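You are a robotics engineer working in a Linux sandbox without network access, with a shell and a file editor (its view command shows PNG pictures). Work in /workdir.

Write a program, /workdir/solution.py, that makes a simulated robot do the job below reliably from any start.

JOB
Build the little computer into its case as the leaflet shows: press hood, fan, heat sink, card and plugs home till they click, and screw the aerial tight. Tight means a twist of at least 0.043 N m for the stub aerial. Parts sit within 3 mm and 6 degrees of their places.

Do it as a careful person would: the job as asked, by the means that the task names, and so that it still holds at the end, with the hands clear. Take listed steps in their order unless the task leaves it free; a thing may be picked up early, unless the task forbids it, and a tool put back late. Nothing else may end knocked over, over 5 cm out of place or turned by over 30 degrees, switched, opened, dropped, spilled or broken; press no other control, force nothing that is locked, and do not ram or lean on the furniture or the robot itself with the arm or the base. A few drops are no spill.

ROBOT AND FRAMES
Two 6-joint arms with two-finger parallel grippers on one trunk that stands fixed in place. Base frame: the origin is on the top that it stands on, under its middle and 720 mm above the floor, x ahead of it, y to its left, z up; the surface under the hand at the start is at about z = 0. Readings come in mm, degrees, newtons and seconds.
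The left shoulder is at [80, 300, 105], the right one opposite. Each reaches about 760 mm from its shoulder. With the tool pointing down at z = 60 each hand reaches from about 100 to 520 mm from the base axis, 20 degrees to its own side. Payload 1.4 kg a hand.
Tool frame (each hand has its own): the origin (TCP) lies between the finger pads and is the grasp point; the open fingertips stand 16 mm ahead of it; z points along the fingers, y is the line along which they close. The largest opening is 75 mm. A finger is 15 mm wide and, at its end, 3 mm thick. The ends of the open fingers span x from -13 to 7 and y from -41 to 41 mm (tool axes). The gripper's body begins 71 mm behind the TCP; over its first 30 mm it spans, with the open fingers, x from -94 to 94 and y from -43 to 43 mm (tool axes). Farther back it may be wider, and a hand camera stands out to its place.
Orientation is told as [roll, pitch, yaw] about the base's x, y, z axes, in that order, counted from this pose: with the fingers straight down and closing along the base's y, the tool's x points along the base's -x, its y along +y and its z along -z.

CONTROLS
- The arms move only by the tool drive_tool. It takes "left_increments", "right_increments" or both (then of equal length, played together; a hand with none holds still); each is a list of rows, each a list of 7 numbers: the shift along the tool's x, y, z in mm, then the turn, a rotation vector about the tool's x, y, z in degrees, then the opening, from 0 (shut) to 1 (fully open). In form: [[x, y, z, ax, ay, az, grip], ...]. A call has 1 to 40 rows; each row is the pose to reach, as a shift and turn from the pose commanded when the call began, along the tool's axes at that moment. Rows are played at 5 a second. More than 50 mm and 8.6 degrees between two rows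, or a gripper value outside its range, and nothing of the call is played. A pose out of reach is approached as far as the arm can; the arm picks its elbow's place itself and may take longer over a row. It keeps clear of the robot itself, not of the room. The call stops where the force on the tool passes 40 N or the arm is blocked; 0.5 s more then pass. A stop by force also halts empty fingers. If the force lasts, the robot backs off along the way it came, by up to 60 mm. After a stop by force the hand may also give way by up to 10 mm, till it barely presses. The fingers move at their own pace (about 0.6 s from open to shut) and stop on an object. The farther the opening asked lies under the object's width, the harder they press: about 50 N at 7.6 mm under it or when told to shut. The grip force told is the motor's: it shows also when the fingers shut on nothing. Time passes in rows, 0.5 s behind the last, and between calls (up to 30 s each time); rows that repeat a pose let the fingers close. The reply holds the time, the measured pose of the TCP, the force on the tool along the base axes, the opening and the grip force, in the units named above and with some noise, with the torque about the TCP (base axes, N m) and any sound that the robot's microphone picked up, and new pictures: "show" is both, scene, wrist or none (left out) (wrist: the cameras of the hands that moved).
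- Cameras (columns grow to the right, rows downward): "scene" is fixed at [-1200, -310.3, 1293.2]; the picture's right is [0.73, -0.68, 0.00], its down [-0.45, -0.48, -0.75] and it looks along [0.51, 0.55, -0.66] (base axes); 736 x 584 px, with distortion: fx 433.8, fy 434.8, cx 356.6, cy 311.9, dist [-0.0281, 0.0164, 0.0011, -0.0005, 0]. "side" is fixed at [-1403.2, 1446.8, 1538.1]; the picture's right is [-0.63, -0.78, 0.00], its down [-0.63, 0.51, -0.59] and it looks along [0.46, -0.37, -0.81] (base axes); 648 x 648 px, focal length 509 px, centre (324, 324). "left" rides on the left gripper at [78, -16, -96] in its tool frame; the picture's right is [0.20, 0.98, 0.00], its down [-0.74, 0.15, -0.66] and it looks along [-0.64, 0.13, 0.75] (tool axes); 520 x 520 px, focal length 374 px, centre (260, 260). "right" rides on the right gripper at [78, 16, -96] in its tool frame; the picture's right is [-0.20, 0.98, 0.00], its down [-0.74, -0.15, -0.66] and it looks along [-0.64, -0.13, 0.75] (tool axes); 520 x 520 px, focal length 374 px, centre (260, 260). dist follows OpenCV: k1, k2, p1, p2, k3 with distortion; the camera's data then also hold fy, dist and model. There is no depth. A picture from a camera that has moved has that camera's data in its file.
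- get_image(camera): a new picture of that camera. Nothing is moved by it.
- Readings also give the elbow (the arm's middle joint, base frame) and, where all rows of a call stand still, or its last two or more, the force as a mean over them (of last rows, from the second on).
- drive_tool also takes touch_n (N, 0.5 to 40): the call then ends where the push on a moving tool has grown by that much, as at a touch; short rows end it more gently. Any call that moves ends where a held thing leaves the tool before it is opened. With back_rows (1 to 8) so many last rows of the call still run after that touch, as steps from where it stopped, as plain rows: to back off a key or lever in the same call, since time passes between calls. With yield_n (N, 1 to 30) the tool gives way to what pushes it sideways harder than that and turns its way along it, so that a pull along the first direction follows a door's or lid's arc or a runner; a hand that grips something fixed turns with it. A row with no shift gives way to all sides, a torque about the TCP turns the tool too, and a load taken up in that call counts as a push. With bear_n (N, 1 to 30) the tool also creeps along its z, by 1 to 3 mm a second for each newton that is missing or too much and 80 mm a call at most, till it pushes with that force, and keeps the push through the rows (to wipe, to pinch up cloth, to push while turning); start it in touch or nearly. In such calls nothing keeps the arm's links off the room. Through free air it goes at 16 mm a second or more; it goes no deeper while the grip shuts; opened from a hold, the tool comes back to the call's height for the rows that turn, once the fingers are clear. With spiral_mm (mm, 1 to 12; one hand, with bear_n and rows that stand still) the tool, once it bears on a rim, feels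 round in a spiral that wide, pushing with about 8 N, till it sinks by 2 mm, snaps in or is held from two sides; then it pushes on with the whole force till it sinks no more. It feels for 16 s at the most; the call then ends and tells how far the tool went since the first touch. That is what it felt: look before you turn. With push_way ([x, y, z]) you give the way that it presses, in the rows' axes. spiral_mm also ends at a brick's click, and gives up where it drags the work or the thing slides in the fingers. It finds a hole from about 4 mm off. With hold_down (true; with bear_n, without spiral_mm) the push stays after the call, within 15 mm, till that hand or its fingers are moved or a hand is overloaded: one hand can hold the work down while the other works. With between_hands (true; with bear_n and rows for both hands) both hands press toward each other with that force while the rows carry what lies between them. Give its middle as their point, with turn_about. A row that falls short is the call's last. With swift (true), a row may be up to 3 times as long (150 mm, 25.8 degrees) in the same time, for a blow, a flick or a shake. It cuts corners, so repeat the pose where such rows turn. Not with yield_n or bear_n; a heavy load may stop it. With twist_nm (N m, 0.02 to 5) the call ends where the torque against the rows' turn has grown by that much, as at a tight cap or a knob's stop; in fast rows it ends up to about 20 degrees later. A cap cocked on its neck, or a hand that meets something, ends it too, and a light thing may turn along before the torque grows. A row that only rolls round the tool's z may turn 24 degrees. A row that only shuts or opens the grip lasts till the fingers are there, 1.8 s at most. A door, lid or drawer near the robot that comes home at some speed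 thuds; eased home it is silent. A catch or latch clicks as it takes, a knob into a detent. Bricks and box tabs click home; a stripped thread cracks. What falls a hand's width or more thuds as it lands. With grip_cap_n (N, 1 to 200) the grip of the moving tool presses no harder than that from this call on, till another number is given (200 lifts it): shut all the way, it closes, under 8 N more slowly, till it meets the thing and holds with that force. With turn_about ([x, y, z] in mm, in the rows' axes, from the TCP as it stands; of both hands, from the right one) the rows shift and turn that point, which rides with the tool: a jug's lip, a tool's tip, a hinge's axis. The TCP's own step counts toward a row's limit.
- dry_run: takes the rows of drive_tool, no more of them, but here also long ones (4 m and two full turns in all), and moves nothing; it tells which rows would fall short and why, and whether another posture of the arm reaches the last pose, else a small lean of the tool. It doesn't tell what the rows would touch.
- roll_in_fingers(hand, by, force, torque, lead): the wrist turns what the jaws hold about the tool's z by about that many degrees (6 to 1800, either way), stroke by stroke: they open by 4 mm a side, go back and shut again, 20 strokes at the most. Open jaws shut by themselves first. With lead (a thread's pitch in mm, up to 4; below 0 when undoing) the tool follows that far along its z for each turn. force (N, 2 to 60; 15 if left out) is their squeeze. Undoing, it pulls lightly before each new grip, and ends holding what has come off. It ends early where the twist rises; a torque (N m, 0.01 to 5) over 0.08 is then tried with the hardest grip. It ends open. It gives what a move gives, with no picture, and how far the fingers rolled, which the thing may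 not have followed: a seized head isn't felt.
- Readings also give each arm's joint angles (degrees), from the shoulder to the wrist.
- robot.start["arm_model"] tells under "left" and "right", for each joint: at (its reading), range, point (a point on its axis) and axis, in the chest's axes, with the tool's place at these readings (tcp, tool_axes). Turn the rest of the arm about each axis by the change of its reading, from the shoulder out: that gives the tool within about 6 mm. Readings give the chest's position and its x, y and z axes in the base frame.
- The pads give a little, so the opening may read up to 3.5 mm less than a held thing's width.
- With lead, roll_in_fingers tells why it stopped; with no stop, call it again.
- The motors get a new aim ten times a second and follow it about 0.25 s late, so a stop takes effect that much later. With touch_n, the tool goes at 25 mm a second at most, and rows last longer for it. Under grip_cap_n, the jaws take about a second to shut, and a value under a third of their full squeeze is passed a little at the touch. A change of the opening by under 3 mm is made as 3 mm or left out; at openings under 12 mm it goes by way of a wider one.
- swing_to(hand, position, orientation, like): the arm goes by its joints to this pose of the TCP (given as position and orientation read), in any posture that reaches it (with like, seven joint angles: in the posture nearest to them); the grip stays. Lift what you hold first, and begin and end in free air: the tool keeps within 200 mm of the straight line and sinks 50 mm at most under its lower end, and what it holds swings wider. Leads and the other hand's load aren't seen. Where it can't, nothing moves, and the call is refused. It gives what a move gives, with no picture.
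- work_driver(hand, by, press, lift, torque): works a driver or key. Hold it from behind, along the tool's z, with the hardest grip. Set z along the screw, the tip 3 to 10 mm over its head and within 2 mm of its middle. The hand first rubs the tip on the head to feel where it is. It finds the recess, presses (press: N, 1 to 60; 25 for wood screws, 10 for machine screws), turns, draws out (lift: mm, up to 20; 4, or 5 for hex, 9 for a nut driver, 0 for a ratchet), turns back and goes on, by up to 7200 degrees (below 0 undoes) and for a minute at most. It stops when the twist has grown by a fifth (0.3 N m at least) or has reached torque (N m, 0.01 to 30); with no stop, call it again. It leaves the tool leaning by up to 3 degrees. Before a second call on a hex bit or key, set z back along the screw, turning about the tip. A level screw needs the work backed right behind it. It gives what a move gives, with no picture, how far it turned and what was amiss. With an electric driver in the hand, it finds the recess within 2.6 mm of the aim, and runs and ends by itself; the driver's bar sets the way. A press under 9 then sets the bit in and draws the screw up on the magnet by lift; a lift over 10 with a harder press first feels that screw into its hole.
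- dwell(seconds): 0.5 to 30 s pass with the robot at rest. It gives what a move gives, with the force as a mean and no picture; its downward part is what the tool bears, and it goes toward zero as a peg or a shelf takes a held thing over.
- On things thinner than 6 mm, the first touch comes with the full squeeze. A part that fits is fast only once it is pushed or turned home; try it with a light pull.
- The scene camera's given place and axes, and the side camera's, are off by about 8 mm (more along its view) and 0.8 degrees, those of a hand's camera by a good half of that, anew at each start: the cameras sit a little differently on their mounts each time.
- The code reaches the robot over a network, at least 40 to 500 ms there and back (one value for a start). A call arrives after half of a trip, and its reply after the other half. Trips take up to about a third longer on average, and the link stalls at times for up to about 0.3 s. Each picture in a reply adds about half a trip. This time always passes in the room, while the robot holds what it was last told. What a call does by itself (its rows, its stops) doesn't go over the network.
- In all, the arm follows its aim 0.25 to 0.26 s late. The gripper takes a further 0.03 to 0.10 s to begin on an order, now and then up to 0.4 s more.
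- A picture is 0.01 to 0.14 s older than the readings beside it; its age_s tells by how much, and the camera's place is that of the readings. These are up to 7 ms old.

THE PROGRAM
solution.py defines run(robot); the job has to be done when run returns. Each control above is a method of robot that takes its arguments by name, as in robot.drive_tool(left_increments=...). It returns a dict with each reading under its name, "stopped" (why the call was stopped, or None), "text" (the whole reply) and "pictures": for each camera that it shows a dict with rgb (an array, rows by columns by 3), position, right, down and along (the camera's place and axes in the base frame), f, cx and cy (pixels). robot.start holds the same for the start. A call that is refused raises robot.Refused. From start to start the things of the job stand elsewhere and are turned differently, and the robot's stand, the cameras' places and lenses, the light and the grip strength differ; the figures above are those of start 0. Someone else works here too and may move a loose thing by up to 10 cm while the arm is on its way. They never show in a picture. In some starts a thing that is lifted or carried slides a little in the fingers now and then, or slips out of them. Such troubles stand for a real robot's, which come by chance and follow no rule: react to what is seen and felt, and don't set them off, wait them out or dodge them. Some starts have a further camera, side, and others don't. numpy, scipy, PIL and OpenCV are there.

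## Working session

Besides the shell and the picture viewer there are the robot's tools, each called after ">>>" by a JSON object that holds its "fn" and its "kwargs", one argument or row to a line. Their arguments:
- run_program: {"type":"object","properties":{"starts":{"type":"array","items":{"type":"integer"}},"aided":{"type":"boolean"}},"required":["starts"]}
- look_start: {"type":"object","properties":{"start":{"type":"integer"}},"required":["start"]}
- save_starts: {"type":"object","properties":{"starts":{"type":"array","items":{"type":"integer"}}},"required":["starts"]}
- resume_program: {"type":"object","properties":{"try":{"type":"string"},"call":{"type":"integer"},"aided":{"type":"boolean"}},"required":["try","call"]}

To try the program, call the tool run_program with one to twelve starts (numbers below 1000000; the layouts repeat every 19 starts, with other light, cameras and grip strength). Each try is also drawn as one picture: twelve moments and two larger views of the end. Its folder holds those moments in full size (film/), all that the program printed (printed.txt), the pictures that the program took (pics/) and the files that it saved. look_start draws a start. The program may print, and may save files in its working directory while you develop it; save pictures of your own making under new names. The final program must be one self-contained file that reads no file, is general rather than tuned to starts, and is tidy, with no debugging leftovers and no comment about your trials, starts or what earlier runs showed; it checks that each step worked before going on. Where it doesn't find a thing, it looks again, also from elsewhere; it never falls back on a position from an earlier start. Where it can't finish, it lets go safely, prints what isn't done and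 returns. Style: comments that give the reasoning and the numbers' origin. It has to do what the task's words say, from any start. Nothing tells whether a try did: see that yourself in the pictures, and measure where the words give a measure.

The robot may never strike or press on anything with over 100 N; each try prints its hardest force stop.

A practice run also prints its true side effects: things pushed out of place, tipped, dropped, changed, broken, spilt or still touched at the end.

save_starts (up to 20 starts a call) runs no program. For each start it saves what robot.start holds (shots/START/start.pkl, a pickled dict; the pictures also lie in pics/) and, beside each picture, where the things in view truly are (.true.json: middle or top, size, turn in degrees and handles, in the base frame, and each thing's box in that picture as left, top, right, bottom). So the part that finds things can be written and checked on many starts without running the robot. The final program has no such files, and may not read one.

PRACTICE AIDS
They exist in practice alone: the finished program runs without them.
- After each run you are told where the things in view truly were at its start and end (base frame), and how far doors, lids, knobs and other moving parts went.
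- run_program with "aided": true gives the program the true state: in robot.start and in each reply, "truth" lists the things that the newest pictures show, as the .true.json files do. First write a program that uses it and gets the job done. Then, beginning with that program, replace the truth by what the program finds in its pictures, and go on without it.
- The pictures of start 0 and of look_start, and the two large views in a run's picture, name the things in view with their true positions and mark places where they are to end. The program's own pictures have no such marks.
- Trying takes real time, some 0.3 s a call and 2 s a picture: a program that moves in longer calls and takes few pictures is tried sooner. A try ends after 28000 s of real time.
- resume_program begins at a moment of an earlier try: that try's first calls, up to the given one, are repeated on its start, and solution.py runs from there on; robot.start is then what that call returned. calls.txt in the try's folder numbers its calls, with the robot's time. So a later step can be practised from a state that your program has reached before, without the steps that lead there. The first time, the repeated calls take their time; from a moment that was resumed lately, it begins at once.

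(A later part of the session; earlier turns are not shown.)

View /tmp/a.png

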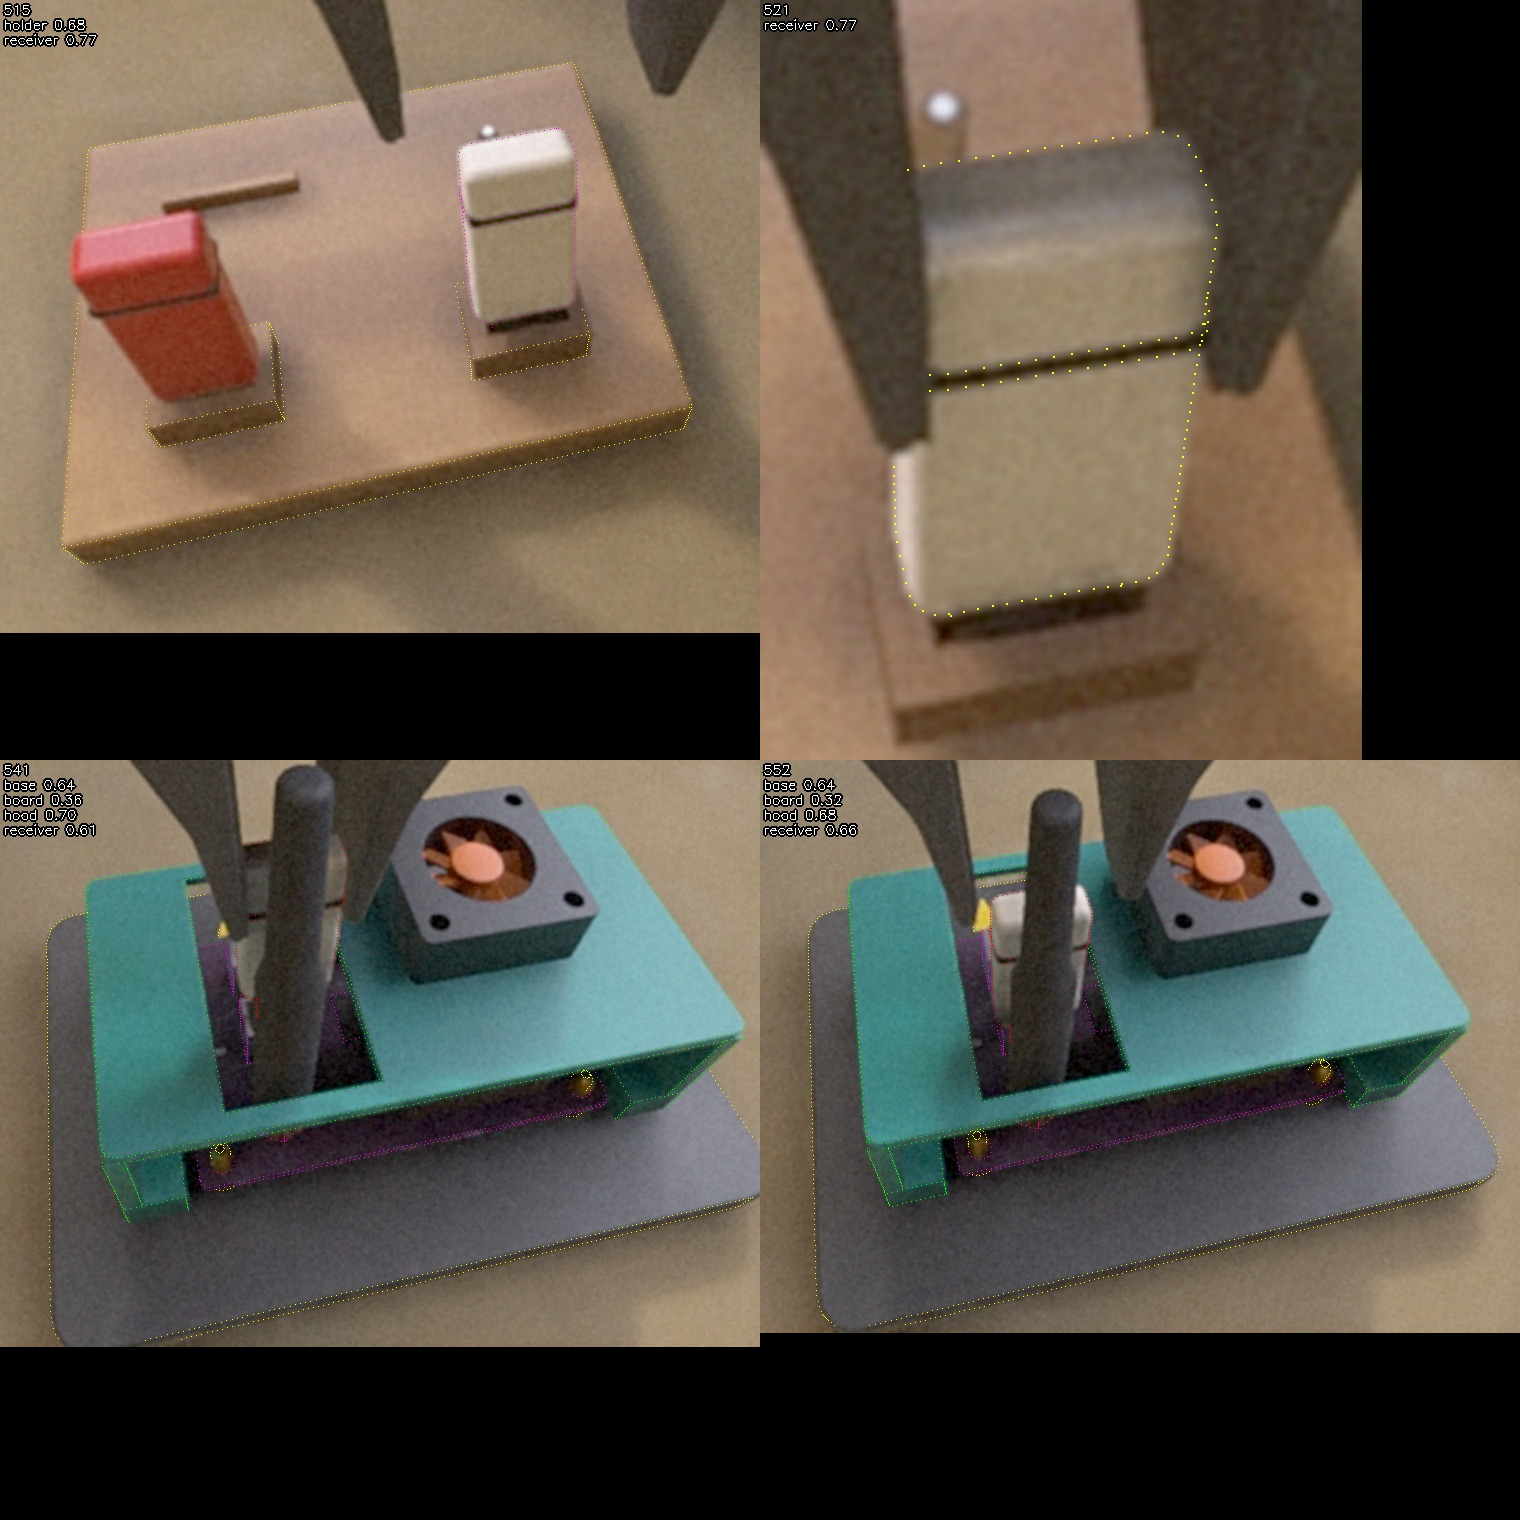

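```bash
cd /workdir/runs; grep -v '^   sight' 027_start210/verbose.txt | awk '/PLAN/{p=1} p' | cut -c1-190 | head -120
```

```text
PLAN board right 16 20 table -4.5
   see 85 board 0.64 px 1688 innov [-0.61  1.22  3.62 -0.43  0.27 -0.11] own [-0.36  0.16  0.04 -0.03 -0.01 -0.05] 0.19s 
  hover [  1.17  -6.25 -62.21   1.29  -1.24  -0.27] [ 0.42  0.06 -0.3   0.12  0.68  0.3 ]
   see 88 board 0.61 px 2110 innov [ 0.4  -1.07  1.18  0.03 -0.08  0.07] own [-0.05 -0.05  0.02 -0.   -0.02 -0.01] 0.20s 
  hover [-2.28  0.49 -0.66 -0.16  0.2   0.4 ] [-0.31  0.12 -0.15  0.18 -0.15  0.02]
   see 91 board 0.60 px 2090 innov [ 0.04 -0.1   0.16  0.05  0.    0.07] own [-0.01  0.01  0.    0.   -0.    0.  ] 0.20s 
  hover [-0.51 -0.01  0.26 -0.11  0.13 -0.04] [-0.11  0.05  0.07 -0.12 -0.13 -0.18]
   see 93 board 0.55 px 2357 innov [-0.38  0.02  0.1   0.1   0.04  0.03] own [-0.01 -0.01  0.    0.    0.   -0.  ] 0.22s 
  down [ 0.47  0.86  0.01 -0.33 -0.2  -0.12] [ 0.15 -0.24  0.18 -0.47  0.05  0.15] [1.5, -0.6, 2.1]
   see 94 board 0.56 px 2386 innov [-0.87  0.01  0.09  0.01  0.18 -0.15] own [-0.86  0.02  0.07  0.    0.17 -0.13] 0.25s 
   see 96 board 0.61 px 2394 innov [ 0.01 -0.13  0.09 -0.06  0.15  0.14] own [0. 0. 0. 0. 0. 0.] 0.18s 
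  lifted 15.0 [-0.04  0.53 -0.13 -0.1  -0.18 -0.13] [ 0.25  0.62 -0.19  0.03  0.08 -0.17]
STATE 96 boar_picked t 83.8 cpu 15.8
   see 99 board 0.61 px 2379 innov [-0.05 -1.06 -2.27 -3.94  0.03 -0.  ] own [0. 0. 0. 0. 0. 0.] 0.16s 
   see 102 board 0.54 px 2382 innov [-0.05 -1.08 -2.19 -3.98  0.16 -0.03] own [0. 0. 0. 0. 0. 0.] 0.17s 
  set down 2 [ 1.1 -0.3  3.7  0.1 -0.2  0.1] 11.4
  relaxed [0.4, -1.4, 1.3]
SWAY 0.7
PLAN board right 16 0 base -0.0
   see 124 board 0.61 px 1932 innov [0.71 0.34 0.36 0.35 0.33 0.26] own [ 1.2  -0.19  0.03  0.05  0.06  0.23] 0.24s 
  hover [  2.95   9.16 -60.26  -0.22   0.7    0.69] [ 0.52 -0.38  0.98 -0.35 -0.4  -0.02]
   see 127 board 0.05 px 2256 innov [-2.64  2.8   1.9   0.48  0.17  0.09] own [0. 0. 0. 0. 0. 0.] 0.21s FAIL
Trouble with the board: the board is not where it was.
SWAY 0.7
PLAN board right 16 0 base -5.1
   see 191 board 0.53 px 1906 innov [-0.04  1.98  0.8   0.19  0.18  0.14] own [-0.04  0.17  0.03 -0.02  0.06  0.02] 0.18s 
  hover [  6.38   6.46 -60.48  -0.28   0.79   0.88] [ 0.45 -0.28  0.63 -0.2  -0.3   0.11]
   see 194 board 0.52 px 2441 innov [-0.18  0.14  0.34 -0.29  0.12  0.1 ] own [ 0.01  0.05  0.02 -0.03  0.02  0.01] 0.20s 
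  hover [ 2.66 -2.92 -2.43  0.57 -0.07  0.35] [-0.43 -0.32 -0.13  0.08  0.44 -0.15]
   see 197 board 0.51 px 2420 innov [-0.27  0.28 -0.19 -0.01  0.09  0.03] own [-0.01  0.01 -0.   -0.    0.01  0.  ] 0.20s 
  hover [ 0.17 -0.98  0.28 -0.06  0.18  0.07] [-0.05  0.34 -0.37  0.23  0.07 -0.  ]
   see 199 board 0.53 px 2339 innov [ 0.04 -0.6  -0.32 -0.    0.02 -0.01] own [ 0.02 -0.03 -0.   -0.   -0.    0.  ] 0.20s 
  down [ 0.63 -0.96 -1.2   0.16 -0.12  0.13] [-0.13 -0.12 -0.02  0.04 -0.05 -0.03] [0.1, 0.8, 2.9]
   see 200 board 0.55 px 2297 innov [ 0.75 -0.05 -0.02  0.07  0.06  0.02] own [ 0.74 -0.05 -0.    0.05  0.04  0.03] 0.21s 
   see 202 board 0.45 px 2216 innov [ 0.77 -0.15 -2.57 -1.55 -2.97 -0.01] own [0. 0. 0. 0. 0. 0.] 0.22s 
  lifted 15.2 [-0.23  0.54 -1.06 -0.07  0.2   0.16] [-0.09  0.56  0.47  0.13  0.08  0.  ]
STATE 202 boar_picked t 204.0 cpu 31.1
   see 205 base 0.64 px 1775 innov [-0.57  1.98  0.92 -0.14  0.22 -0.24] own [-0.01  0.06  0.   -0.05 -0.    0.01] 0.28s 
   see 205 board 0.09 px 2330 innov [-0.71 -1.09 -0.56 -0.06  0.03  0.34] own [0. 0. 0. 0. 0. 0.] 0.17s FAIL
  offset board [-1.76 -1.05 62.91  0.56 -0.31  0.96] ['board'] [ 0.09  0.49 -0.6   0.14  0.44  0.22] [2.1, 2.3, 1.6] 211.3
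  miss [ 5.39 -5.19  1.46 -5.49 -8.45  0.85]
   see 208 base 0.60 px 1997 innov [ 0.32 -0.24 -0.47  0.08 -0.02  0.16] own [-0.   -0.   -0.01  0.01  0.01 -0.  ] 0.28s 
   see 208 board 0.11 px 2335 innov [-0.49 -1.35  0.5  -0.06 -0.45  0.23] own [0. 0. 0. 0. 0. 0.] 0.17s FAIL
  offset board [ 0.08 -1.81 31.92 -0.19  0.65  0.07] ['board'] [-0.01 -1.05 -0.79  1.51 -0.49 -0.26] [1.1, -1.5, 6.6] 213.9
  miss [ 4.34 -4.5   0.55 -2.96 -3.05 -0.02]
   see 211 base 0.61 px 1849 innov [-0.08  0.01  0.03  0.05  0.04  0.09] own [-0.  0. -0.  0.  0.  0.] 0.28s 
   see 211 board 0.11 px 2330 innov [-0.18 -1.27  0.51  1.15 -0.15  0.27] own [0. 0. 0. 0. 0. 0.] 0.14s FAIL
  offset board [-0.43 -1.98 31.57 -0.33  0.82  0.42] ['board'] [-0.13 -0.96 -0.91  1.37 -0.76 -0.6 ] [-0.3, -1.2, 6.2] 216.3
  miss [ 3.77 -4.64  0.54 -3.07 -2.81  0.32]
   see 214 base 0.61 px 1855 innov [-0.1   0.31 -0.06  0.05  0.03 -0.01] own [-0.    0.01 -0.    0.    0.    0.  ] 0.28s 
   see 214 board 0.11 px 2336 innov [ 0.07 -1.47  1.04  1.15 -0.11 -0.01] own [0. 0. 0. 0. 0. 0.] 0.16s FAIL
  offset board [-0.71 -1.97 31.08 -0.38  0.9   0.33] ['board'] [-0.17 -0.93 -0.82  1.21 -0.83 -0.48] [1.2, -0.7, 8.6] 218.7
  miss [ 3.42 -4.6   0.54 -3.06 -2.66  0.23]
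   see 217 base 0.62 px 1855 innov [ 0.09 -0.09 -0.01  0.01  0.05  0.05] own [ 0.  0. -0.  0.  0.  0.] 0.29s 
   see 217 board 0.10 px 2302 innov [ 0.51 -1.31  0.64  1.32  0.57 -0.55] own [0. 0. 0. 0. 0. 0.] 0.17s FAIL
  offset board [-1.34 -2.3  30.74 -0.37  1.    0.31] ['board'] [-0.09 -0.94 -0.7   1.06 -0.91 -0.4 ] [1.0, -1.5, 7.9] 221.2
  miss [ 2.74 -4.88  0.52 -3.01 -2.51  0.2 ]
   see 220 base 0.62 px 1851 innov [ 0.06  0.09 -0.29  0.1   0.   -0.01] own [ 0. -0. -0.  0.  0. -0.] 0.29s 
   see 220 board 0.10 px 2291 innov [ 0.53 -1.13  0.93  1.02  0.16 -0.77] own [0. 0. 0. 0. 0. 0.] 0.17s FAIL
  offset board [-2.   -2.5  30.27 -0.28  1.02  0.21] ['board'] [ 0.06 -0.91 -0.62  0.88 -0.82 -0.14] [1.7, -1.4, 6.6] 223.7
  miss [ 2.02 -5.03  0.51 -2.86 -2.42  0.11]
   see 223 base 0.62 px 1853 innov [ 0.01  0.15 -0.06  0.11 -0.03  0.  ] own [-0.  0.  0.  0. -0. -0.] 0.23s 
   see 223 board 0.11 px 2290 innov [ 0.52 -1.45 -0.65  0.93 -0.18  0.06] own [0. 0. 0. 0. 0. 0.] 0.15s FAIL
  offset board [-1.5  -2.31 30.2  -0.42  1.03  0.3 ] ['board'] [-0.09 -0.87 -0.66  0.94 -0.93 -0.38] [0.7, -1.5, 7.0] 226.1
  miss [ 2.51 -4.85  0.51 -3.   -2.4   0.2 ]
   see 226 base 0.62 px 1854 innov [-0.05  0.02  0.01  0.03  0.01 -0.04] own [-0. -0.  0.  0.  0. -0.] 0.27s 
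   see 226 board 0.10 px 2305 innov [ 0.08 -0.85 -1.63  0.78 -0.53 -0.04] own [0. 0. 0. 0. 0. 0.] 0.17s FAIL
  offset board [-1.41 -2.31 30.02 -0.53  1.12  0.32] ['board'] [-0.18 -0.88 -0.58  0.87 -1.1  -0.47] [1.1, -1.2, 7.2] 228.4
  miss [ 2.57 -4.84  0.51 -3.1  -2.28  0.21]
   see 229 base 0.62 px 1854 innov [ 0.05  0.16 -0.24  0.01  0.   -0.02] own [ 0.  0. -0.  0.  0.  0.] 0.25s 
   see 229 board 0.14 px 2351 innov [ 0.08 -2.25 -0.79  0.65 -0.75  1.18] own [0. 0. 0. 0. 0. 0.] 0.17s FAIL
  offset board [-1.93 -2.41 29.61 -0.43  1.13  0.33] ['board'] [-0.09 -0.84 -0.53  0.72 -1.03 -0.39] [0.1, -1.5, 7.9] 230.8
  miss [ 2.   -4.89  0.49 -2.94 -2.21  0.22]
   see 232 base 0.62 px 1841 innov [-0.1   0.01  0.1   0.    0.    0.03] own [-0.  0.  0.  0.  0.  0.] 0.26s 
   see 232 board 0.11 px 2257 innov [ 0.49 -0.05  1.15  1.48  0.06 -0.01] own [0. 0. 0. 0. 0. 0.] 0.17s FAIL
  offset board [-1.7  -3.09 29.76 -0.42  0.92  0.31] ['board'] [ 0.08 -0.83 -0.63  0.95 -0.9  -0.24] [-0.6, -3.0, 6.6] 233.2
  miss [ 2.26 -5.58  0.5  -2.94 -2.45  0.21]
   see 235 base 0.63 px 1859 innov [ 0.16  0.03  0.16  0.    0.02 -0.02] own [ 0.  0.  0. -0.  0. -0.] 0.31s 
   see 235 board 0.12 px 2291 innov [ 0.38 -0.01  0.88  0.57 -0.04 -0.28] own [0. 0. 0. 0. 0. 0.] 0.21s FAIL
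  offset board [-1.55 -2.36 29.67 -0.31  0.75  0.43] ['board'] [ 0.05 -0.69 -0.82  1.1  -0.69 -0.36] [1.8, -0.5, 7.5] 235.6
  miss [ 2.39 -4.84  0.49 -2.82 -2.61  0.34]
   see 238 base 0.64 px 1848 innov [ 0.03  0.14  0.15  0.09 -0.02  0.02] own [-0.  0.  0.  0. -0.  0.] 0.26s 
   see 238 board 0.11 px 2277 innov [ 0.36  0.32  0.87  0.88  0.2  -0.15] own [0. 0. 0. 0. 0. 0.] 0.17s FAIL
  offset board [-1.36 -2.81 29.49 -0.44  0.74  0.32] ['board'] [ 0.05 -0.7  -0.75  1.1  -0.77 -0.27] [1.2, -0.7, 6.9] 238.1
  miss [ 2.56 -5.28  0.49 -2.94 -2.59  0.23]
   see 241 base 0.63 px 1830 innov [-0.09  0.08 -0.12  0.05  0.02  0.04] own [-0.  0. -0.  0.  0.  0.] 0.30s 
   see 241 board 0.10 px 2266 innov [-0.47  1.15  0.53  1.44 -0.01  0.18] own [0. 0. 0. 0. 0. 0.] 0.18s FAIL
  offset board [-0.23 -3.22 29.42 -0.63  0.53  0.3 ] ['board'] [-0.01 -0.65 -0.76  1.36 -0.82 -0.33] [0.1, -2.4, 6.4] 240.4
  miss [ 3.69 -5.7   0.49 -3.13 -2.81  0.2 ]
   see 244 base 0.63 px 1855 innov [ 0.06  0.06  0.06  0.04 -0.01 -0.01] own [-0.  0.  0.  0.  0. -0.] 0.31s 
   see 244 board 0.14 px 2346 innov [ 0.02 -2.18 -0.37  0.85 -0.4   0.9 ] own [0. 0. 0. 0. 0. 0.] 0.19s FAIL
  offset board [-1.37 -2.7  29.22 -0.46  0.74  0.31] ['board'] [ 0.02 -0.66 -0.72  1.06 -0.81 -0.27] [0.8, -1.0, 7.3] 242.8
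  miss [ 2.51 -5.15  0.48 -2.93 -2.55  0.21]
Trouble with the board: the board does not come to hang over its place.
   see 255 board 0.14 px 2296 innov [ 0.61 -1.23 -1.43  0.83 -0.83  0.09] own [0. 0. 0. 0. 0. 0.] 0.22s FAIL
   [258 drive_tool t=258.7] stopped in row 8 (right hand): the held thing left the tool; the commanded pose is now the measured one ['stopped in row 8 (right hand): the held thing left the t
Trouble with the board: the right arm was stopped: stopped in row 8 (right hand): the held thing left the tool; the commanded pose is now the measured one.
STATE 261 dropped t 261.6 cpu 38.7
Giving up: stopped for development
END 261 261.6 38.702007757
```

```bash
cd /workdir/runs; grep -v '^   sight' 027_start208/verbose.txt | awk '/PLAN hood/{p=1} p' | cut -c1-190 | head -64
```

```text
PLAN hood left 58.7 0 base -2.5
   see 200 hood 0.73 px 2374 innov [ 1.64 -1.43  0.44 -0.12 -0.32 -0.31] own [ 0.36 -0.16  0.02  0.01 -0.02 -0.07] 0.34s 
  hover [  7.74  -0.64 -31.27   0.01   0.76  -0.95] [ 0.04  0.34  0.26 -0.22 -0.39 -0.03]
   see 203 hood 0.76 px 2287 innov [-0.27 -0.51 -0.2  -0.08 -0.09 -0.02] own [-0.04 -0.09 -0.    0.   -0.02  0.01] 0.08s 
  hover [-2.42  0.42 -1.71  0.18 -0.68 -0.03] [-0.17 -0.14 -0.28 -0.11 -0.43 -0.09]
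   see 206 hood 0.72 px 2547 innov [ 0.11  0.18 -0.08  0.03 -0.11 -0.  ] own [-0.04 -0.01 -0.01  0.   -0.01  0.  ] 0.31s 
  hover [-0.2  -0.64  0.89  0.17  0.14 -0.21] [ 0.01  0.2  -0.   -0.05 -0.11  0.22]
   see 208 hood 0.65 px 3319 innov [-0.06 -0.14  0.04 -0.13 -0.13 -0.09] own [-0.04 -0.01  0.   -0.01 -0.01  0.  ] 0.45s 
  down [ 0.24 -0.89  0.23  0.11  0.13 -0.22] [ 0.01  0.11 -0.05  0.03 -0.    0.01] [-1.2, -0.4, 2.3]
   see 209 hood 0.62 px 3213 innov [-0.13 -0.18  0.03 -0.03 -0.1  -0.05] own [-0.07 -0.17 -0.03 -0.03 -0.09 -0.05] 0.52s 
   see 211 hood 0.61 px 3183 innov [-0.01 -0.02  0.04 -0.01 -0.07 -0.02] own [0. 0. 0. 0. 0. 0.] 0.39s 
  lifted 58.4 [ 0.4   0.77  0.41  0.08 -0.21 -0.27] [-0.    0.15  0.63 -0.34  0.05 -0.01]
STATE 211 hood_picked t 212.2 cpu 28.9
   see 214 base 0.00 px 0 innov None own [0. 0. 0. 0. 0. 0.] 0.16s FAIL
   see 214 board 0.00 px 0 innov None own [0. 0. 0. 0. 0. 0.] 0.01s FAIL
   see 214 hood 0.61 px 3240 innov [-0.01 -0.03  0.1   0.14  0.17  0.09] own [0. 0. 0. 0. 0. 0.] 0.32s 
Trouble with the hood: the base is not where it was.
SWAY 0.7
PLAN hood left 58.7 0.0 base -2.3
   see 273 base 0.00 px 0 innov None own [0. 0. 0. 0. 0. 0.] 0.06s FAIL
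   see 273 board 0.00 px 0 innov None own [0. 0. 0. 0. 0. 0.] 0.01s FAIL
   see 273 hood 0.62 px 3266 innov [ 0.09 -0.06  0.08  0.05  0.12  0.1 ] own [0. 0. 0. 0. 0. 0.] 0.38s 
Trouble with the hood: the base is not where it was.
SWAY 0.7
PLAN hood left 58.7 0.0 base -2.2
   see 332 base 0.00 px 0 innov None own [0. 0. 0. 0. 0. 0.] 0.15s FAIL
   see 332 board 0.00 px 0 innov None own [0. 0. 0. 0. 0. 0.] 0.01s FAIL
   see 332 hood 0.62 px 3307 innov [ 0.18 -0.07  0.05  0.05  0.09  0.12] own [0. 0. 0. 0. 0. 0.] 0.31s 
Trouble with the hood: the base is not where it was.
SWAY 0.7
PLAN hood left 58.7 0.0 base -2.3
   see 391 base 0.00 px 0 innov None own [0. 0. 0. 0. 0. 0.] 0.16s FAIL
   see 391 board 0.00 px 0 innov None own [0. 0. 0. 0. 0. 0.] 0.01s FAIL
   see 391 hood 0.63 px 3313 innov [ 0.28 -0.02  0.    0.13  0.05  0.14] own [0. 0. 0. 0. 0. 0.] 0.32s 
Trouble with the hood: the base is not where it was.
SWAY 0.7
PLAN hood left 58.7 0.0 base -2.2
   see 450 base 0.00 px 0 innov None own [0. 0. 0. 0. 0. 0.] 0.05s FAIL
   see 450 board 0.00 px 0 innov None own [0. 0. 0. 0. 0. 0.] 0.01s FAIL
   see 450 hood 0.62 px 3316 innov [ 0.37 -0.05 -0.01  0.08  0.03  0.15] own [0. 0. 0. 0. 0. 0.] 0.33s 
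Trouble with the hood: the base is not where it was.
SWAY 0.7
PLAN hood left 58.7 0.0 base -2.2
   WIDE base
   see 509 base 0.73 px 106 innov [ 2.83  0.95 -0.78 -0.11 -0.13 -0.67] own [ 2.25  1.25 -0.05 -0.   -0.01 -0.69] 0.17s 
   see 509 board 0.00 px 0 innov None own [0. 0. 0. 0. 0. 0.] 0.01s FAIL
   see 509 hood 0.61 px 3308 innov [ 0.47 -0.04 -0.04  0.09 -0.01  0.16] own [0. 0. 0. 0. 0. 0.] 0.33s 
  offset hood [-7.11 -1.74 61.25  0.67  0.76  1.91] ['board'] [-0.06  0.44 -0.84  0.69 -0.46  0.26] [0.2, 0.3, 1.3] 588.5
  miss [-5.24 -9.56  3.97 -7.3  -1.74  1.99]
   see 512 base 0.90 px 299 innov [ 0.4  -0.94  0.74 -0.09  0.17  0.45] own [ 0.89 -0.43  0.07 -0.02  0.02  0.38] 0.07s 
   see 512 board 0.00 px 0 innov None own [0. 0. 0. 0. 0. 0.] 0.01s FAIL
   see 512 hood 0.63 px 3319 innov [ 0.46  0.09 -0.19  0.32  0.04  0.17] own [0. 0. 0. 0. 0. 0.] 0.32s 
  offset hood [-0.8  -0.71 25.1  -0.04 -0.28  0.06] ['board'] [-0.16 -0.16 -0.23  0.52 -0.07  0.32] [1.1, 0.0, 1.5] 591.4
  miss [ 0.03 -4.11  1.21 -2.62 -1.07  0.1 ]
   see 515 base 0.92 px 397 innov [-0.16  0.03  0.22 -0.07  0.01  0.07] own [-0.08  0.23  0.02 -0.01 -0.    0.03] 0.06s 
   see 515 board 0.00 px 0 innov None own [0. 0. 0. 0. 0. 0.] 0.01s FAIL
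   see 515 hood 0.65 px 3313 innov [ 0.46  0.1  -0.23  0.33  0.06  0.17] own [0. 0. 0. 0. 0. 0.] 0.34s 
  offset hood [-0.43  2.01 11.47  0.87  0.04 -0.11] ['board'] [-0.12  0.16 -0.1  -0.17 -0.21 -0.17] [0.1, 0.2, 1.4] 593.8
  miss [-0.25  1.26  0.23  0.35 -0.12 -0.1 ]
   see 518 base 0.90 px 368 innov [-0.1   0.02 -0.12 -0.11 -0.01 -0.01] own [-0.1   0.3   0.01 -0.01 -0.   -0.01] 0.06s 
   see 518 board 0.00 px 0 innov None own [0. 0. 0. 0. 0. 0.] 0.01s FAIL
   see 518 hood 0.65 px 3321 innov [ 0.46  0.12 -0.21  0.37  0.06  0.17] own [0. 0. 0. 0. 0. 0.] 0.30s 
  offset hood [-1.11  0.24 11.94  0.84  0.45 -0.04] ['board'] [-0.07 -0.21  0.4  -0.34  0.2  -0.1 ] [0.4, -0.9, 2.6] 596.3
  miss [-0.91 -0.61  0.27  0.24  0.27 -0.03]
```

```bash
cd /workdir; ls; wc -l src/*
```

```text
dev
pics
runs
shots
solution.py
src
start0
   97 src/p0_head.py
  229 src/p1_shapes.py
  192 src/p2_vision.py
  323 src/p3_arm.py
  284 src/p4_cell.py
  179 src/p5_find.py
  169 src/p6_plan.py
  390 src/p7_job.py
 1863 total
Run 016: built-in spiral (3 mm, 8 N) does not move the part at all (friction). Misses land flat: fan 5.0, card 5.1, aerial ~6.2, plugs ~10. Radial drift in straight descents = J3/J4 out of step + slip after contact -> final descent by shoulder (J2) alone.
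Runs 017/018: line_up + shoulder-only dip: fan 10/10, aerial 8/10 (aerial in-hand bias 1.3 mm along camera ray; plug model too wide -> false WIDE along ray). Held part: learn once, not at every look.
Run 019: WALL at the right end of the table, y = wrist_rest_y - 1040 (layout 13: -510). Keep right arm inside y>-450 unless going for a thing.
```

```bash
cd /workdir; cat src/p0_head.py src/p1_shapes.py
```

```text
"""Build the little computer into its case, in the leaflet's order.

The arms' readings are off by millimetres and degrees, far more than the parts' chamfers allow.
So everything is done by sight: edge models of the parts are fitted to the hand cameras' pictures,
and one Kalman filter turns these fits into the places of the parts and the errors of the arms.
A part is lined up over its place in one picture with that place, pressed home, and looked at again.
Lengths are in mm and angles in degrees throughout.
"""
import functools
import itertools
from dataclasses import dataclass

import cv2
import numpy as np
from scipy.optimize import nnls

cv2.setNumThreads(1)


class Trouble(Exception):
    """A step that did not work; the message says what was seen or felt."""


class Missing(Trouble):
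    """A thing is not where it was, and has to be looked for."""


# ---------------------------------------------------------------------------------------------
# Rigid motions, as 4 x 4 matrices. A small one is also a 6-vector: shift, then rotation vector.

def pose(shift=(0, 0, 0), turn=(0, 0, 0)):
    m = np.eye(4)
    m[:3, :3] = cv2.Rodrigues(np.radians(np.array(turn, float)))[0]
    m[:3, 3] = shift
    return m


def frame(axes, origin):
    """A pose from axes (as columns) that were told with rounding."""
    u, _, v = np.linalg.svd(axes)
    m = pose(origin)
    m[:3, :3] = u @ v
    return m


def flat(x=0.0, y=0.0, z=0.0, yaw=0.0):
    return pose((x, y, z), (0, 0, yaw))


def inv(m):
    out = np.eye(4)
    out[:3, :3] = m[:3, :3].T
    out[:3, 3] = -m[:3, :3].T @ m[:3, 3]
    return out


def step(d):
    return pose(d[:3], d[3:])


def diff(a, b):
    """The 6-vector d, in the axes of a, with a @ step(d) = b."""
    m = inv(a) @ b
    return np.concatenate([m[:3, 3], np.degrees(cv2.Rodrigues(m[:3, :3])[0].ravel())])


def adjoint(m):
    """Carries a small motion from the frame m into the frame that m is given in."""
    out = np.zeros((6, 6))
    out[:3, :3] = out[3:, 3:] = m[:3, :3]
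    out[:3, 3:] = np.radians(np.cross(m[:3, 3], m[:3, :3].T).T)
    return out


def carry(m, points):
    return points @ m[:3, :3].T + m[:3, 3]


def norm(v):
    return np.linalg.norm(v, axis=-1)


def unit(v):
    return v / np.maximum(norm(v), 1e-12)[..., None]


def wrap(angle):
    return (angle + 180) % 360 - 180


def raised(tool, rise, slant=False):
    """The tool so much higher: straight over where it is, or with slant back along its fingers."""
    return pose(rise * tool[:3, 2] / min(tool[2, 2], -0.5) if slant else (0, 0, rise)) @ tool


DOWN = pose(turn=(0, 180, 0))  # the tool at roll, pitch and yaw 0
WIDEST = 75.0  # the opening at grip 1


# ---------------------------------------------------------------------------------------------
# Shapes: edges to look for, and convex solids that hide edges and stand in the hand's way.

CORNERS = ((1, 1), (-1, 1), (-1, -1), (1, -1))


def oblong(width, depth, radius=0.0):
    """A rectangle's outline, anticlockwise, with rounded corners if there is a radius."""
    if not radius:
        return np.multiply(CORNERS, (width / 2, depth / 2))
    arcs = np.pi / 2 * (np.arange(4)[:, None] + np.linspace(0, 1, 4))
    centres = oblong(width - 2 * radius, depth - 2 * radius)[:, None]
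    return (centres + radius * np.stack([np.cos(arcs), np.sin(arcs)], -1)).reshape(-1, 2)


def circle(diameter, sides=16, turn=0.0):
    angles = np.radians(turn + 360 * np.arange(sides) / sides)
    return diameter / 2 * np.c_[np.cos(angles), np.sin(angles)]


def level(outline, at, z):
    return np.c_[outline + at, np.full(len(outline), z)]


class Shape:
    def __init__(self):
        self.edges, self.solids = [], []

    def edge(self, start, end, face, other_face, weight=1.0):
        columns = np.broadcast_arrays(*map(np.atleast_2d, (start, end, face, other_face)))
        self.edges.append(np.c_[np.hstack(columns), np.full(len(columns[0]), weight)])

    def hull(self, rings, foot=True, solid=True, edges=True, hollow=False, weight=1.0):
        """A convex body through a stack of rings, or with hollow a hole of that form."""
        after = [np.roll(ring, -1, 0) for ring in rings]
        sides = [unit(np.cross(after[i + 1] - rings[i], rings[i + 1] - after[i])) for i in range(len(rings) - 1)]
        bottom, top = (unit(np.cross(rings[i], after[i]).sum(0)) for i in (0, -1))
        faces = [-bottom] + [-side if hollow else side for side in sides] + [top]
        if edges:
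            for i in range(0 if foot else 1, len(rings)):
                self.edge(rings[i], after[i], faces[i], faces[i + 1], weight)
        if edges and not hollow:
            for low, high, side in zip(rings, rings[1:], sides):
                self.edge(low, high, side, np.roll(side, 1, 0), weight)
        if solid and not hollow:
            points, normals = np.concatenate(rings), np.concatenate(sides + [[-bottom, top]])
            middle = (points.max(0) + points.min(0)) / 2
            self.solids.append((normals, (points @ normals.T).max(0), middle, norm(points - middle).max()))
        return self

    def loft(self, at, levels, **how):
        return self.hull([level(outline, at, z) for z, outline in levels], **how)

    def prism(self, at, outline, low, high, **how):
        return self.loft(at, [(low, outline), (high, outline)], **how)

    def turned(self, at, profile, **how):
        return self.loft(at, [(z, circle(diameter)) for z, diameter in profile], **how)

    def mark(self, at, outline, z, weight=1.0):
        """An outline that shows on a level face: print, or the mouth of a hole."""
        ring = level(outline, at, z)
        self.edge(ring, np.roll(ring, -1, 0), (0, 0, 1), (0, 0, 0), weight)
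        return self

    def done(self, spacing=1.0):
        """Cuts the edges into samples."""
        edges = np.concatenate(self.edges)
        lengths = norm(edges[:, 3:6] - edges[:, :3])
        counts = np.maximum(np.round(lengths / spacing), 1).astype(int)
        part = np.concatenate([(np.arange(n) + 0.5) / n for n in counts])
        start, end, self.face, self.other_face, weight = np.split(np.repeat(edges, counts, 0), [3, 6, 9, 12], 1)
        self.points, self.way = start + (end - start) * part[:, None], unit(end - start)
        self.length, self.weight = np.repeat(lengths / counts, counts), weight[:, 0]
        # A crease of 45 degrees or more shows by itself, a softer one only on the outline.
        self.sharp = (self.face * self.other_face).sum(1) < 0.72
        self.low, self.high = self.points.min(0), self.points.max(0)
        self.middle, self.radius = (self.low + self.high) / 2, norm(self.high - self.low) / 2
        # One sample for each 4 mm cube is enough to tell how near two shapes come.
        self.sparse = self.points[np.unique(np.round(self.points / 4), axis=0, return_index=True)[1]]
        return self

    def hides(self, eye, points, grow=-0.08):
        """Which of the points lie behind or inside a solid, seen from the eye."""
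        hidden = np.zeros(len(points), bool)
        rays = points - eye
        ranges = norm(rays)
        for normals, offsets, middle, radius in self.solids:
            along = rays @ (middle - eye) / ranges
            near = ((middle - eye) ** 2).sum() - along ** 2 < (radius + 1 + grow) ** 2
            k = np.flatnonzero(near & ~hidden & (along - radius < ranges))
            if len(k):
                rate = rays[k] @ normals.T + 1e-12
                cut = (offsets + grow - normals @ eye) / rate
                hidden[k] = np.where(rate < 0, cut, 0).max(1) < np.minimum(np.where(rate > 0, cut, 1).min(1), 1)
        return hidden

    def distance(self, points, most):
        """How near the points come to a solid (never too much), counted up to most."""
        for normals, offsets, middle, radius in self.solids:
            near = points[norm(points - middle) < radius + most]
            if len(near):
                most = min(most, (near @ normals.T - offsets).max(1).min())
        return most


def gap(a, at_a, b, at_b, most):
    """The room between two placed shapes, counted up to most."""
    b_in_a = inv(at_a) @ at_b
    if norm(carry(b_in_a, b.middle) - a.middle) > a.radius + b.radius + most:
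        return most
    return b.distance(carry(inv(b_in_a), a.sparse), a.distance(carry(b_in_a, b.sparse), most))


# The sizes below were measured in close pictures from several sides, to about 0.1 mm. Each part's
# origin is under its middle; put together, all have the base's axes, with its FRONT mark at -y.

def base_shape():
    s = Shape().prism((0, 0), oblong(149.1, 99.6, 7.4), 2.7, 10)
    s.prism((3.4, 0), oblong(57, 30), 10, 15.9, foot=False)
    for a, b in CORNERS:
        s.turned((39 * a, 23.5 * b), [(10, 7.8), (15.9, 7.8)])
        s.turned((39 * a, 23.5 * b), [(15.9, 3.9), (21.2, 3.9), (23, 1.7)], foot=False)
    for a in (1, -1):
        s.turned((53 * a, 16 * a), [(10, 6), (15.6, 6), (19, 2.6)])
        s.mark((26.3 * a, 0), np.array([[0, -45.7], [4, -35], [-4, -35]]), 10, weight=2)
    return s.done()


def board_shape():
    s = Shape().prism((0, 0), oblong(88, 56, 2.1), 0, 1.9)
    for a, b in CORNERS:
        s.mark((39 * a, 23.5 * b), circle(5), 1.9)
    s.loft((-18, -8), [(1.9, oblong(13.8, 13.8)), (4.8, oblong(13.8, 13.8)), (6, oblong(12.2, 12.2))])
    s.loft((-14, 19), [(1.9, oblong(27.9, 3.3)), (7, oblong(27.9, 3.3)), (8, oblong(27, 1.6))])
    for y in (0, -17):
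        s.prism((22.05, y), oblong(16, 8.7), 1.9, 15.3)
    s.prism((26, 18), circle(8.8, 6, 30), 1.9, 8.7)
    s.turned((26, 18), [(8.7, 5), (15.2, 5), (16.9, 3.1)], foot=False)
    s.turned((3.1, -20.9), [(1.9, 5.8), (9.6, 5.8)])
    s.prism((-39.9, 0), oblong(7.7, 9.8), 1.9, 5.4)
    s.prism((3.9, -2.1), oblong(8.2, 11.8), 1.9, 3.2, foot=False)
    return s.done()


def sink_shape():
    """A plate with 25 fins; the inner ones stand in each other's shade, and show only their tops."""
    s = Shape().prism((0, 0), oblong(22, 22), 0, 6, weight=0).mark((0, 0), oblong(22, 22), 0)
    for at in itertools.product(4.8 * np.arange(-2, 3), repeat=2):
        s.prism(at, oblong(3, 3), 6, 18, foot=False, edges=max(np.abs(at)) > 9, weight=0.5).mark(at, oblong(3, 3), 18, 0.5)
    return s.done()


def card_shape():
    s = Shape().prism((0, 0), oblong(33, 7.9), 0, 8).prism((0, 0), oblong(33, 2), 8, 24.8)
    for x in (-8.1, 8.1):
        s.prism((x, 0), oblong(9.9, 4.7), 11.9, 20.8)
    return s.done(0.7)


def hood_shape():
    s = Shape().prism((0, 0), oblong(117.7, 58.7, 3), 35.2, 37.8, solid=False)
    s.prism((24, 0), oblong(28, 51), 35.2, 37.8, hollow=True)
    for at, size in (((-24, 0), (68, 58.7)), ((48, 0), (20, 58.7)), ((24, 27.4), (30, 3.8)), ((24, -27.4), (30, 3.8))):
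        s.prism(at, oblong(*size), 35.2, 37.8, edges=False)  # the roof round the window
    s.mark((-18, -8), circle(25, 32), 37.8)
    for a, b in CORNERS:
        s.turned((-18 + 13 * a, -8 + 13 * b), [(37.8, 2.9), (43, 2.9), (43.8, 1.4)])
    for a in (1, -1):
        s.prism((57.2 * a, 0), oblong(3.6, 58.2), 9.5, 35.2, foot=False)
        s.prism((53.1 * a, 0), oblong(12, 58.5), 0, 9.5)
    return s.done()


def fan_shape():
    s = Shape().prism((0, 0), oblong(34, 34, 2), 0, 14.9, solid=False)
    s.prism((0, 0), oblong(34, 34, 2), 0, 13.4, edges=False)
    for a, b in CORNERS:
        s.mark((13 * a, 13 * b), circle(3.8), 14.9)
    return s.mark((0, 0), circle(21.5, 32), 14.9).mark((0, 0), circle(9.9, 24), 13.5).done()


def aerial_shape():
    s = Shape().turned((0, 0), [(0, 10.6), (8, 10.6)])
    for profile in ([(8, 10.8), (50.6, 10.8)], [(50.6, 10.8), (57, 7.8)], [(57, 7.8), (90, 6.3), (92, 4.4)]):
        s.turned((0, 0), profile, foot=False)
    return s.done()


def plug_shape(height):
    """A metal end, a body with edges rounded by 2 mm, and a dark band that stands a little proud."""
    arc = [(2 * np.sin(a), oblong(14 + 4 * np.cos(a), 4.35 + 4 * np.cos(a), 2 * np.cos(a) + 0.05)) for a in np.radians([0, 30, 60, 90])]
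    s = Shape().prism((0, 0), oblong(12, 4.5), 0, 10.6, weight=0.5)
    s.loft((0, 0), [(12.5 - z, outline) for z, outline in arc[::-1]] + [(height - 2 + z, outline) for z, outline in arc])
    return s.prism((0, 0), oblong(18.4, 8.75, 2), height - 11.2, height - 9.6, solid=False, weight=0.6).done()


def holder_shape():
    s = Shape().prism((0, 0), oblong(110, 80), 0, 11.8)
    for x in (-28, 28):
        s.prism((x, -20), oblong(21.7, 14.3), 11.8, 22)
    return s.done()


@functools.lru_cache(40)
def hand_shape(opening):
    """The fingers at this opening, with their carriages and the gripper's body behind them."""
    def section(z, side):
        back = (16 - z) / 72
        inner, outer = 3.6 * back - 0.35, np.interp(-z, [-16, 11, 56], [2.84, 7.3, 25.3])
        front, rear = 4.8 + 1.24 * back, -7.8 - 62.6 * back
        ring = np.array([[front, inner, z], [front, outer, z], [rear, inner + 2, z], [rear, inner, z]])
        ring[:, 1] = side * (ring[:, 1] + opening / 2)
        return ring[::side]

    s = Shape()
    for side in (1, -1):
        s.hull([section(-11, side), section(16, side)], foot=False)
        s.hull([section(-56, side), section(-11, side)], edges=False)
        low, high = section(-50, side), section(-11, side)
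        faces = unit(np.cross(np.roll(high, -1, 0) - low, high - np.roll(low, -1, 0)))
        s.edge(low, high, faces, np.roll(faces, 1, 0))
    # Weight 0: these only hide things and take up room. The body's size is the data sheet's.
    s.prism((-39, 0), oblong(110, opening + 76), -75, -54, weight=0)
    s.prism((-39, 0), oblong(110, 100), -190, -75, weight=0)
    s.prism((78, 0), oblong(40, 70), -125, -73, solid=False, weight=0)
    return s.done(1.5)
```

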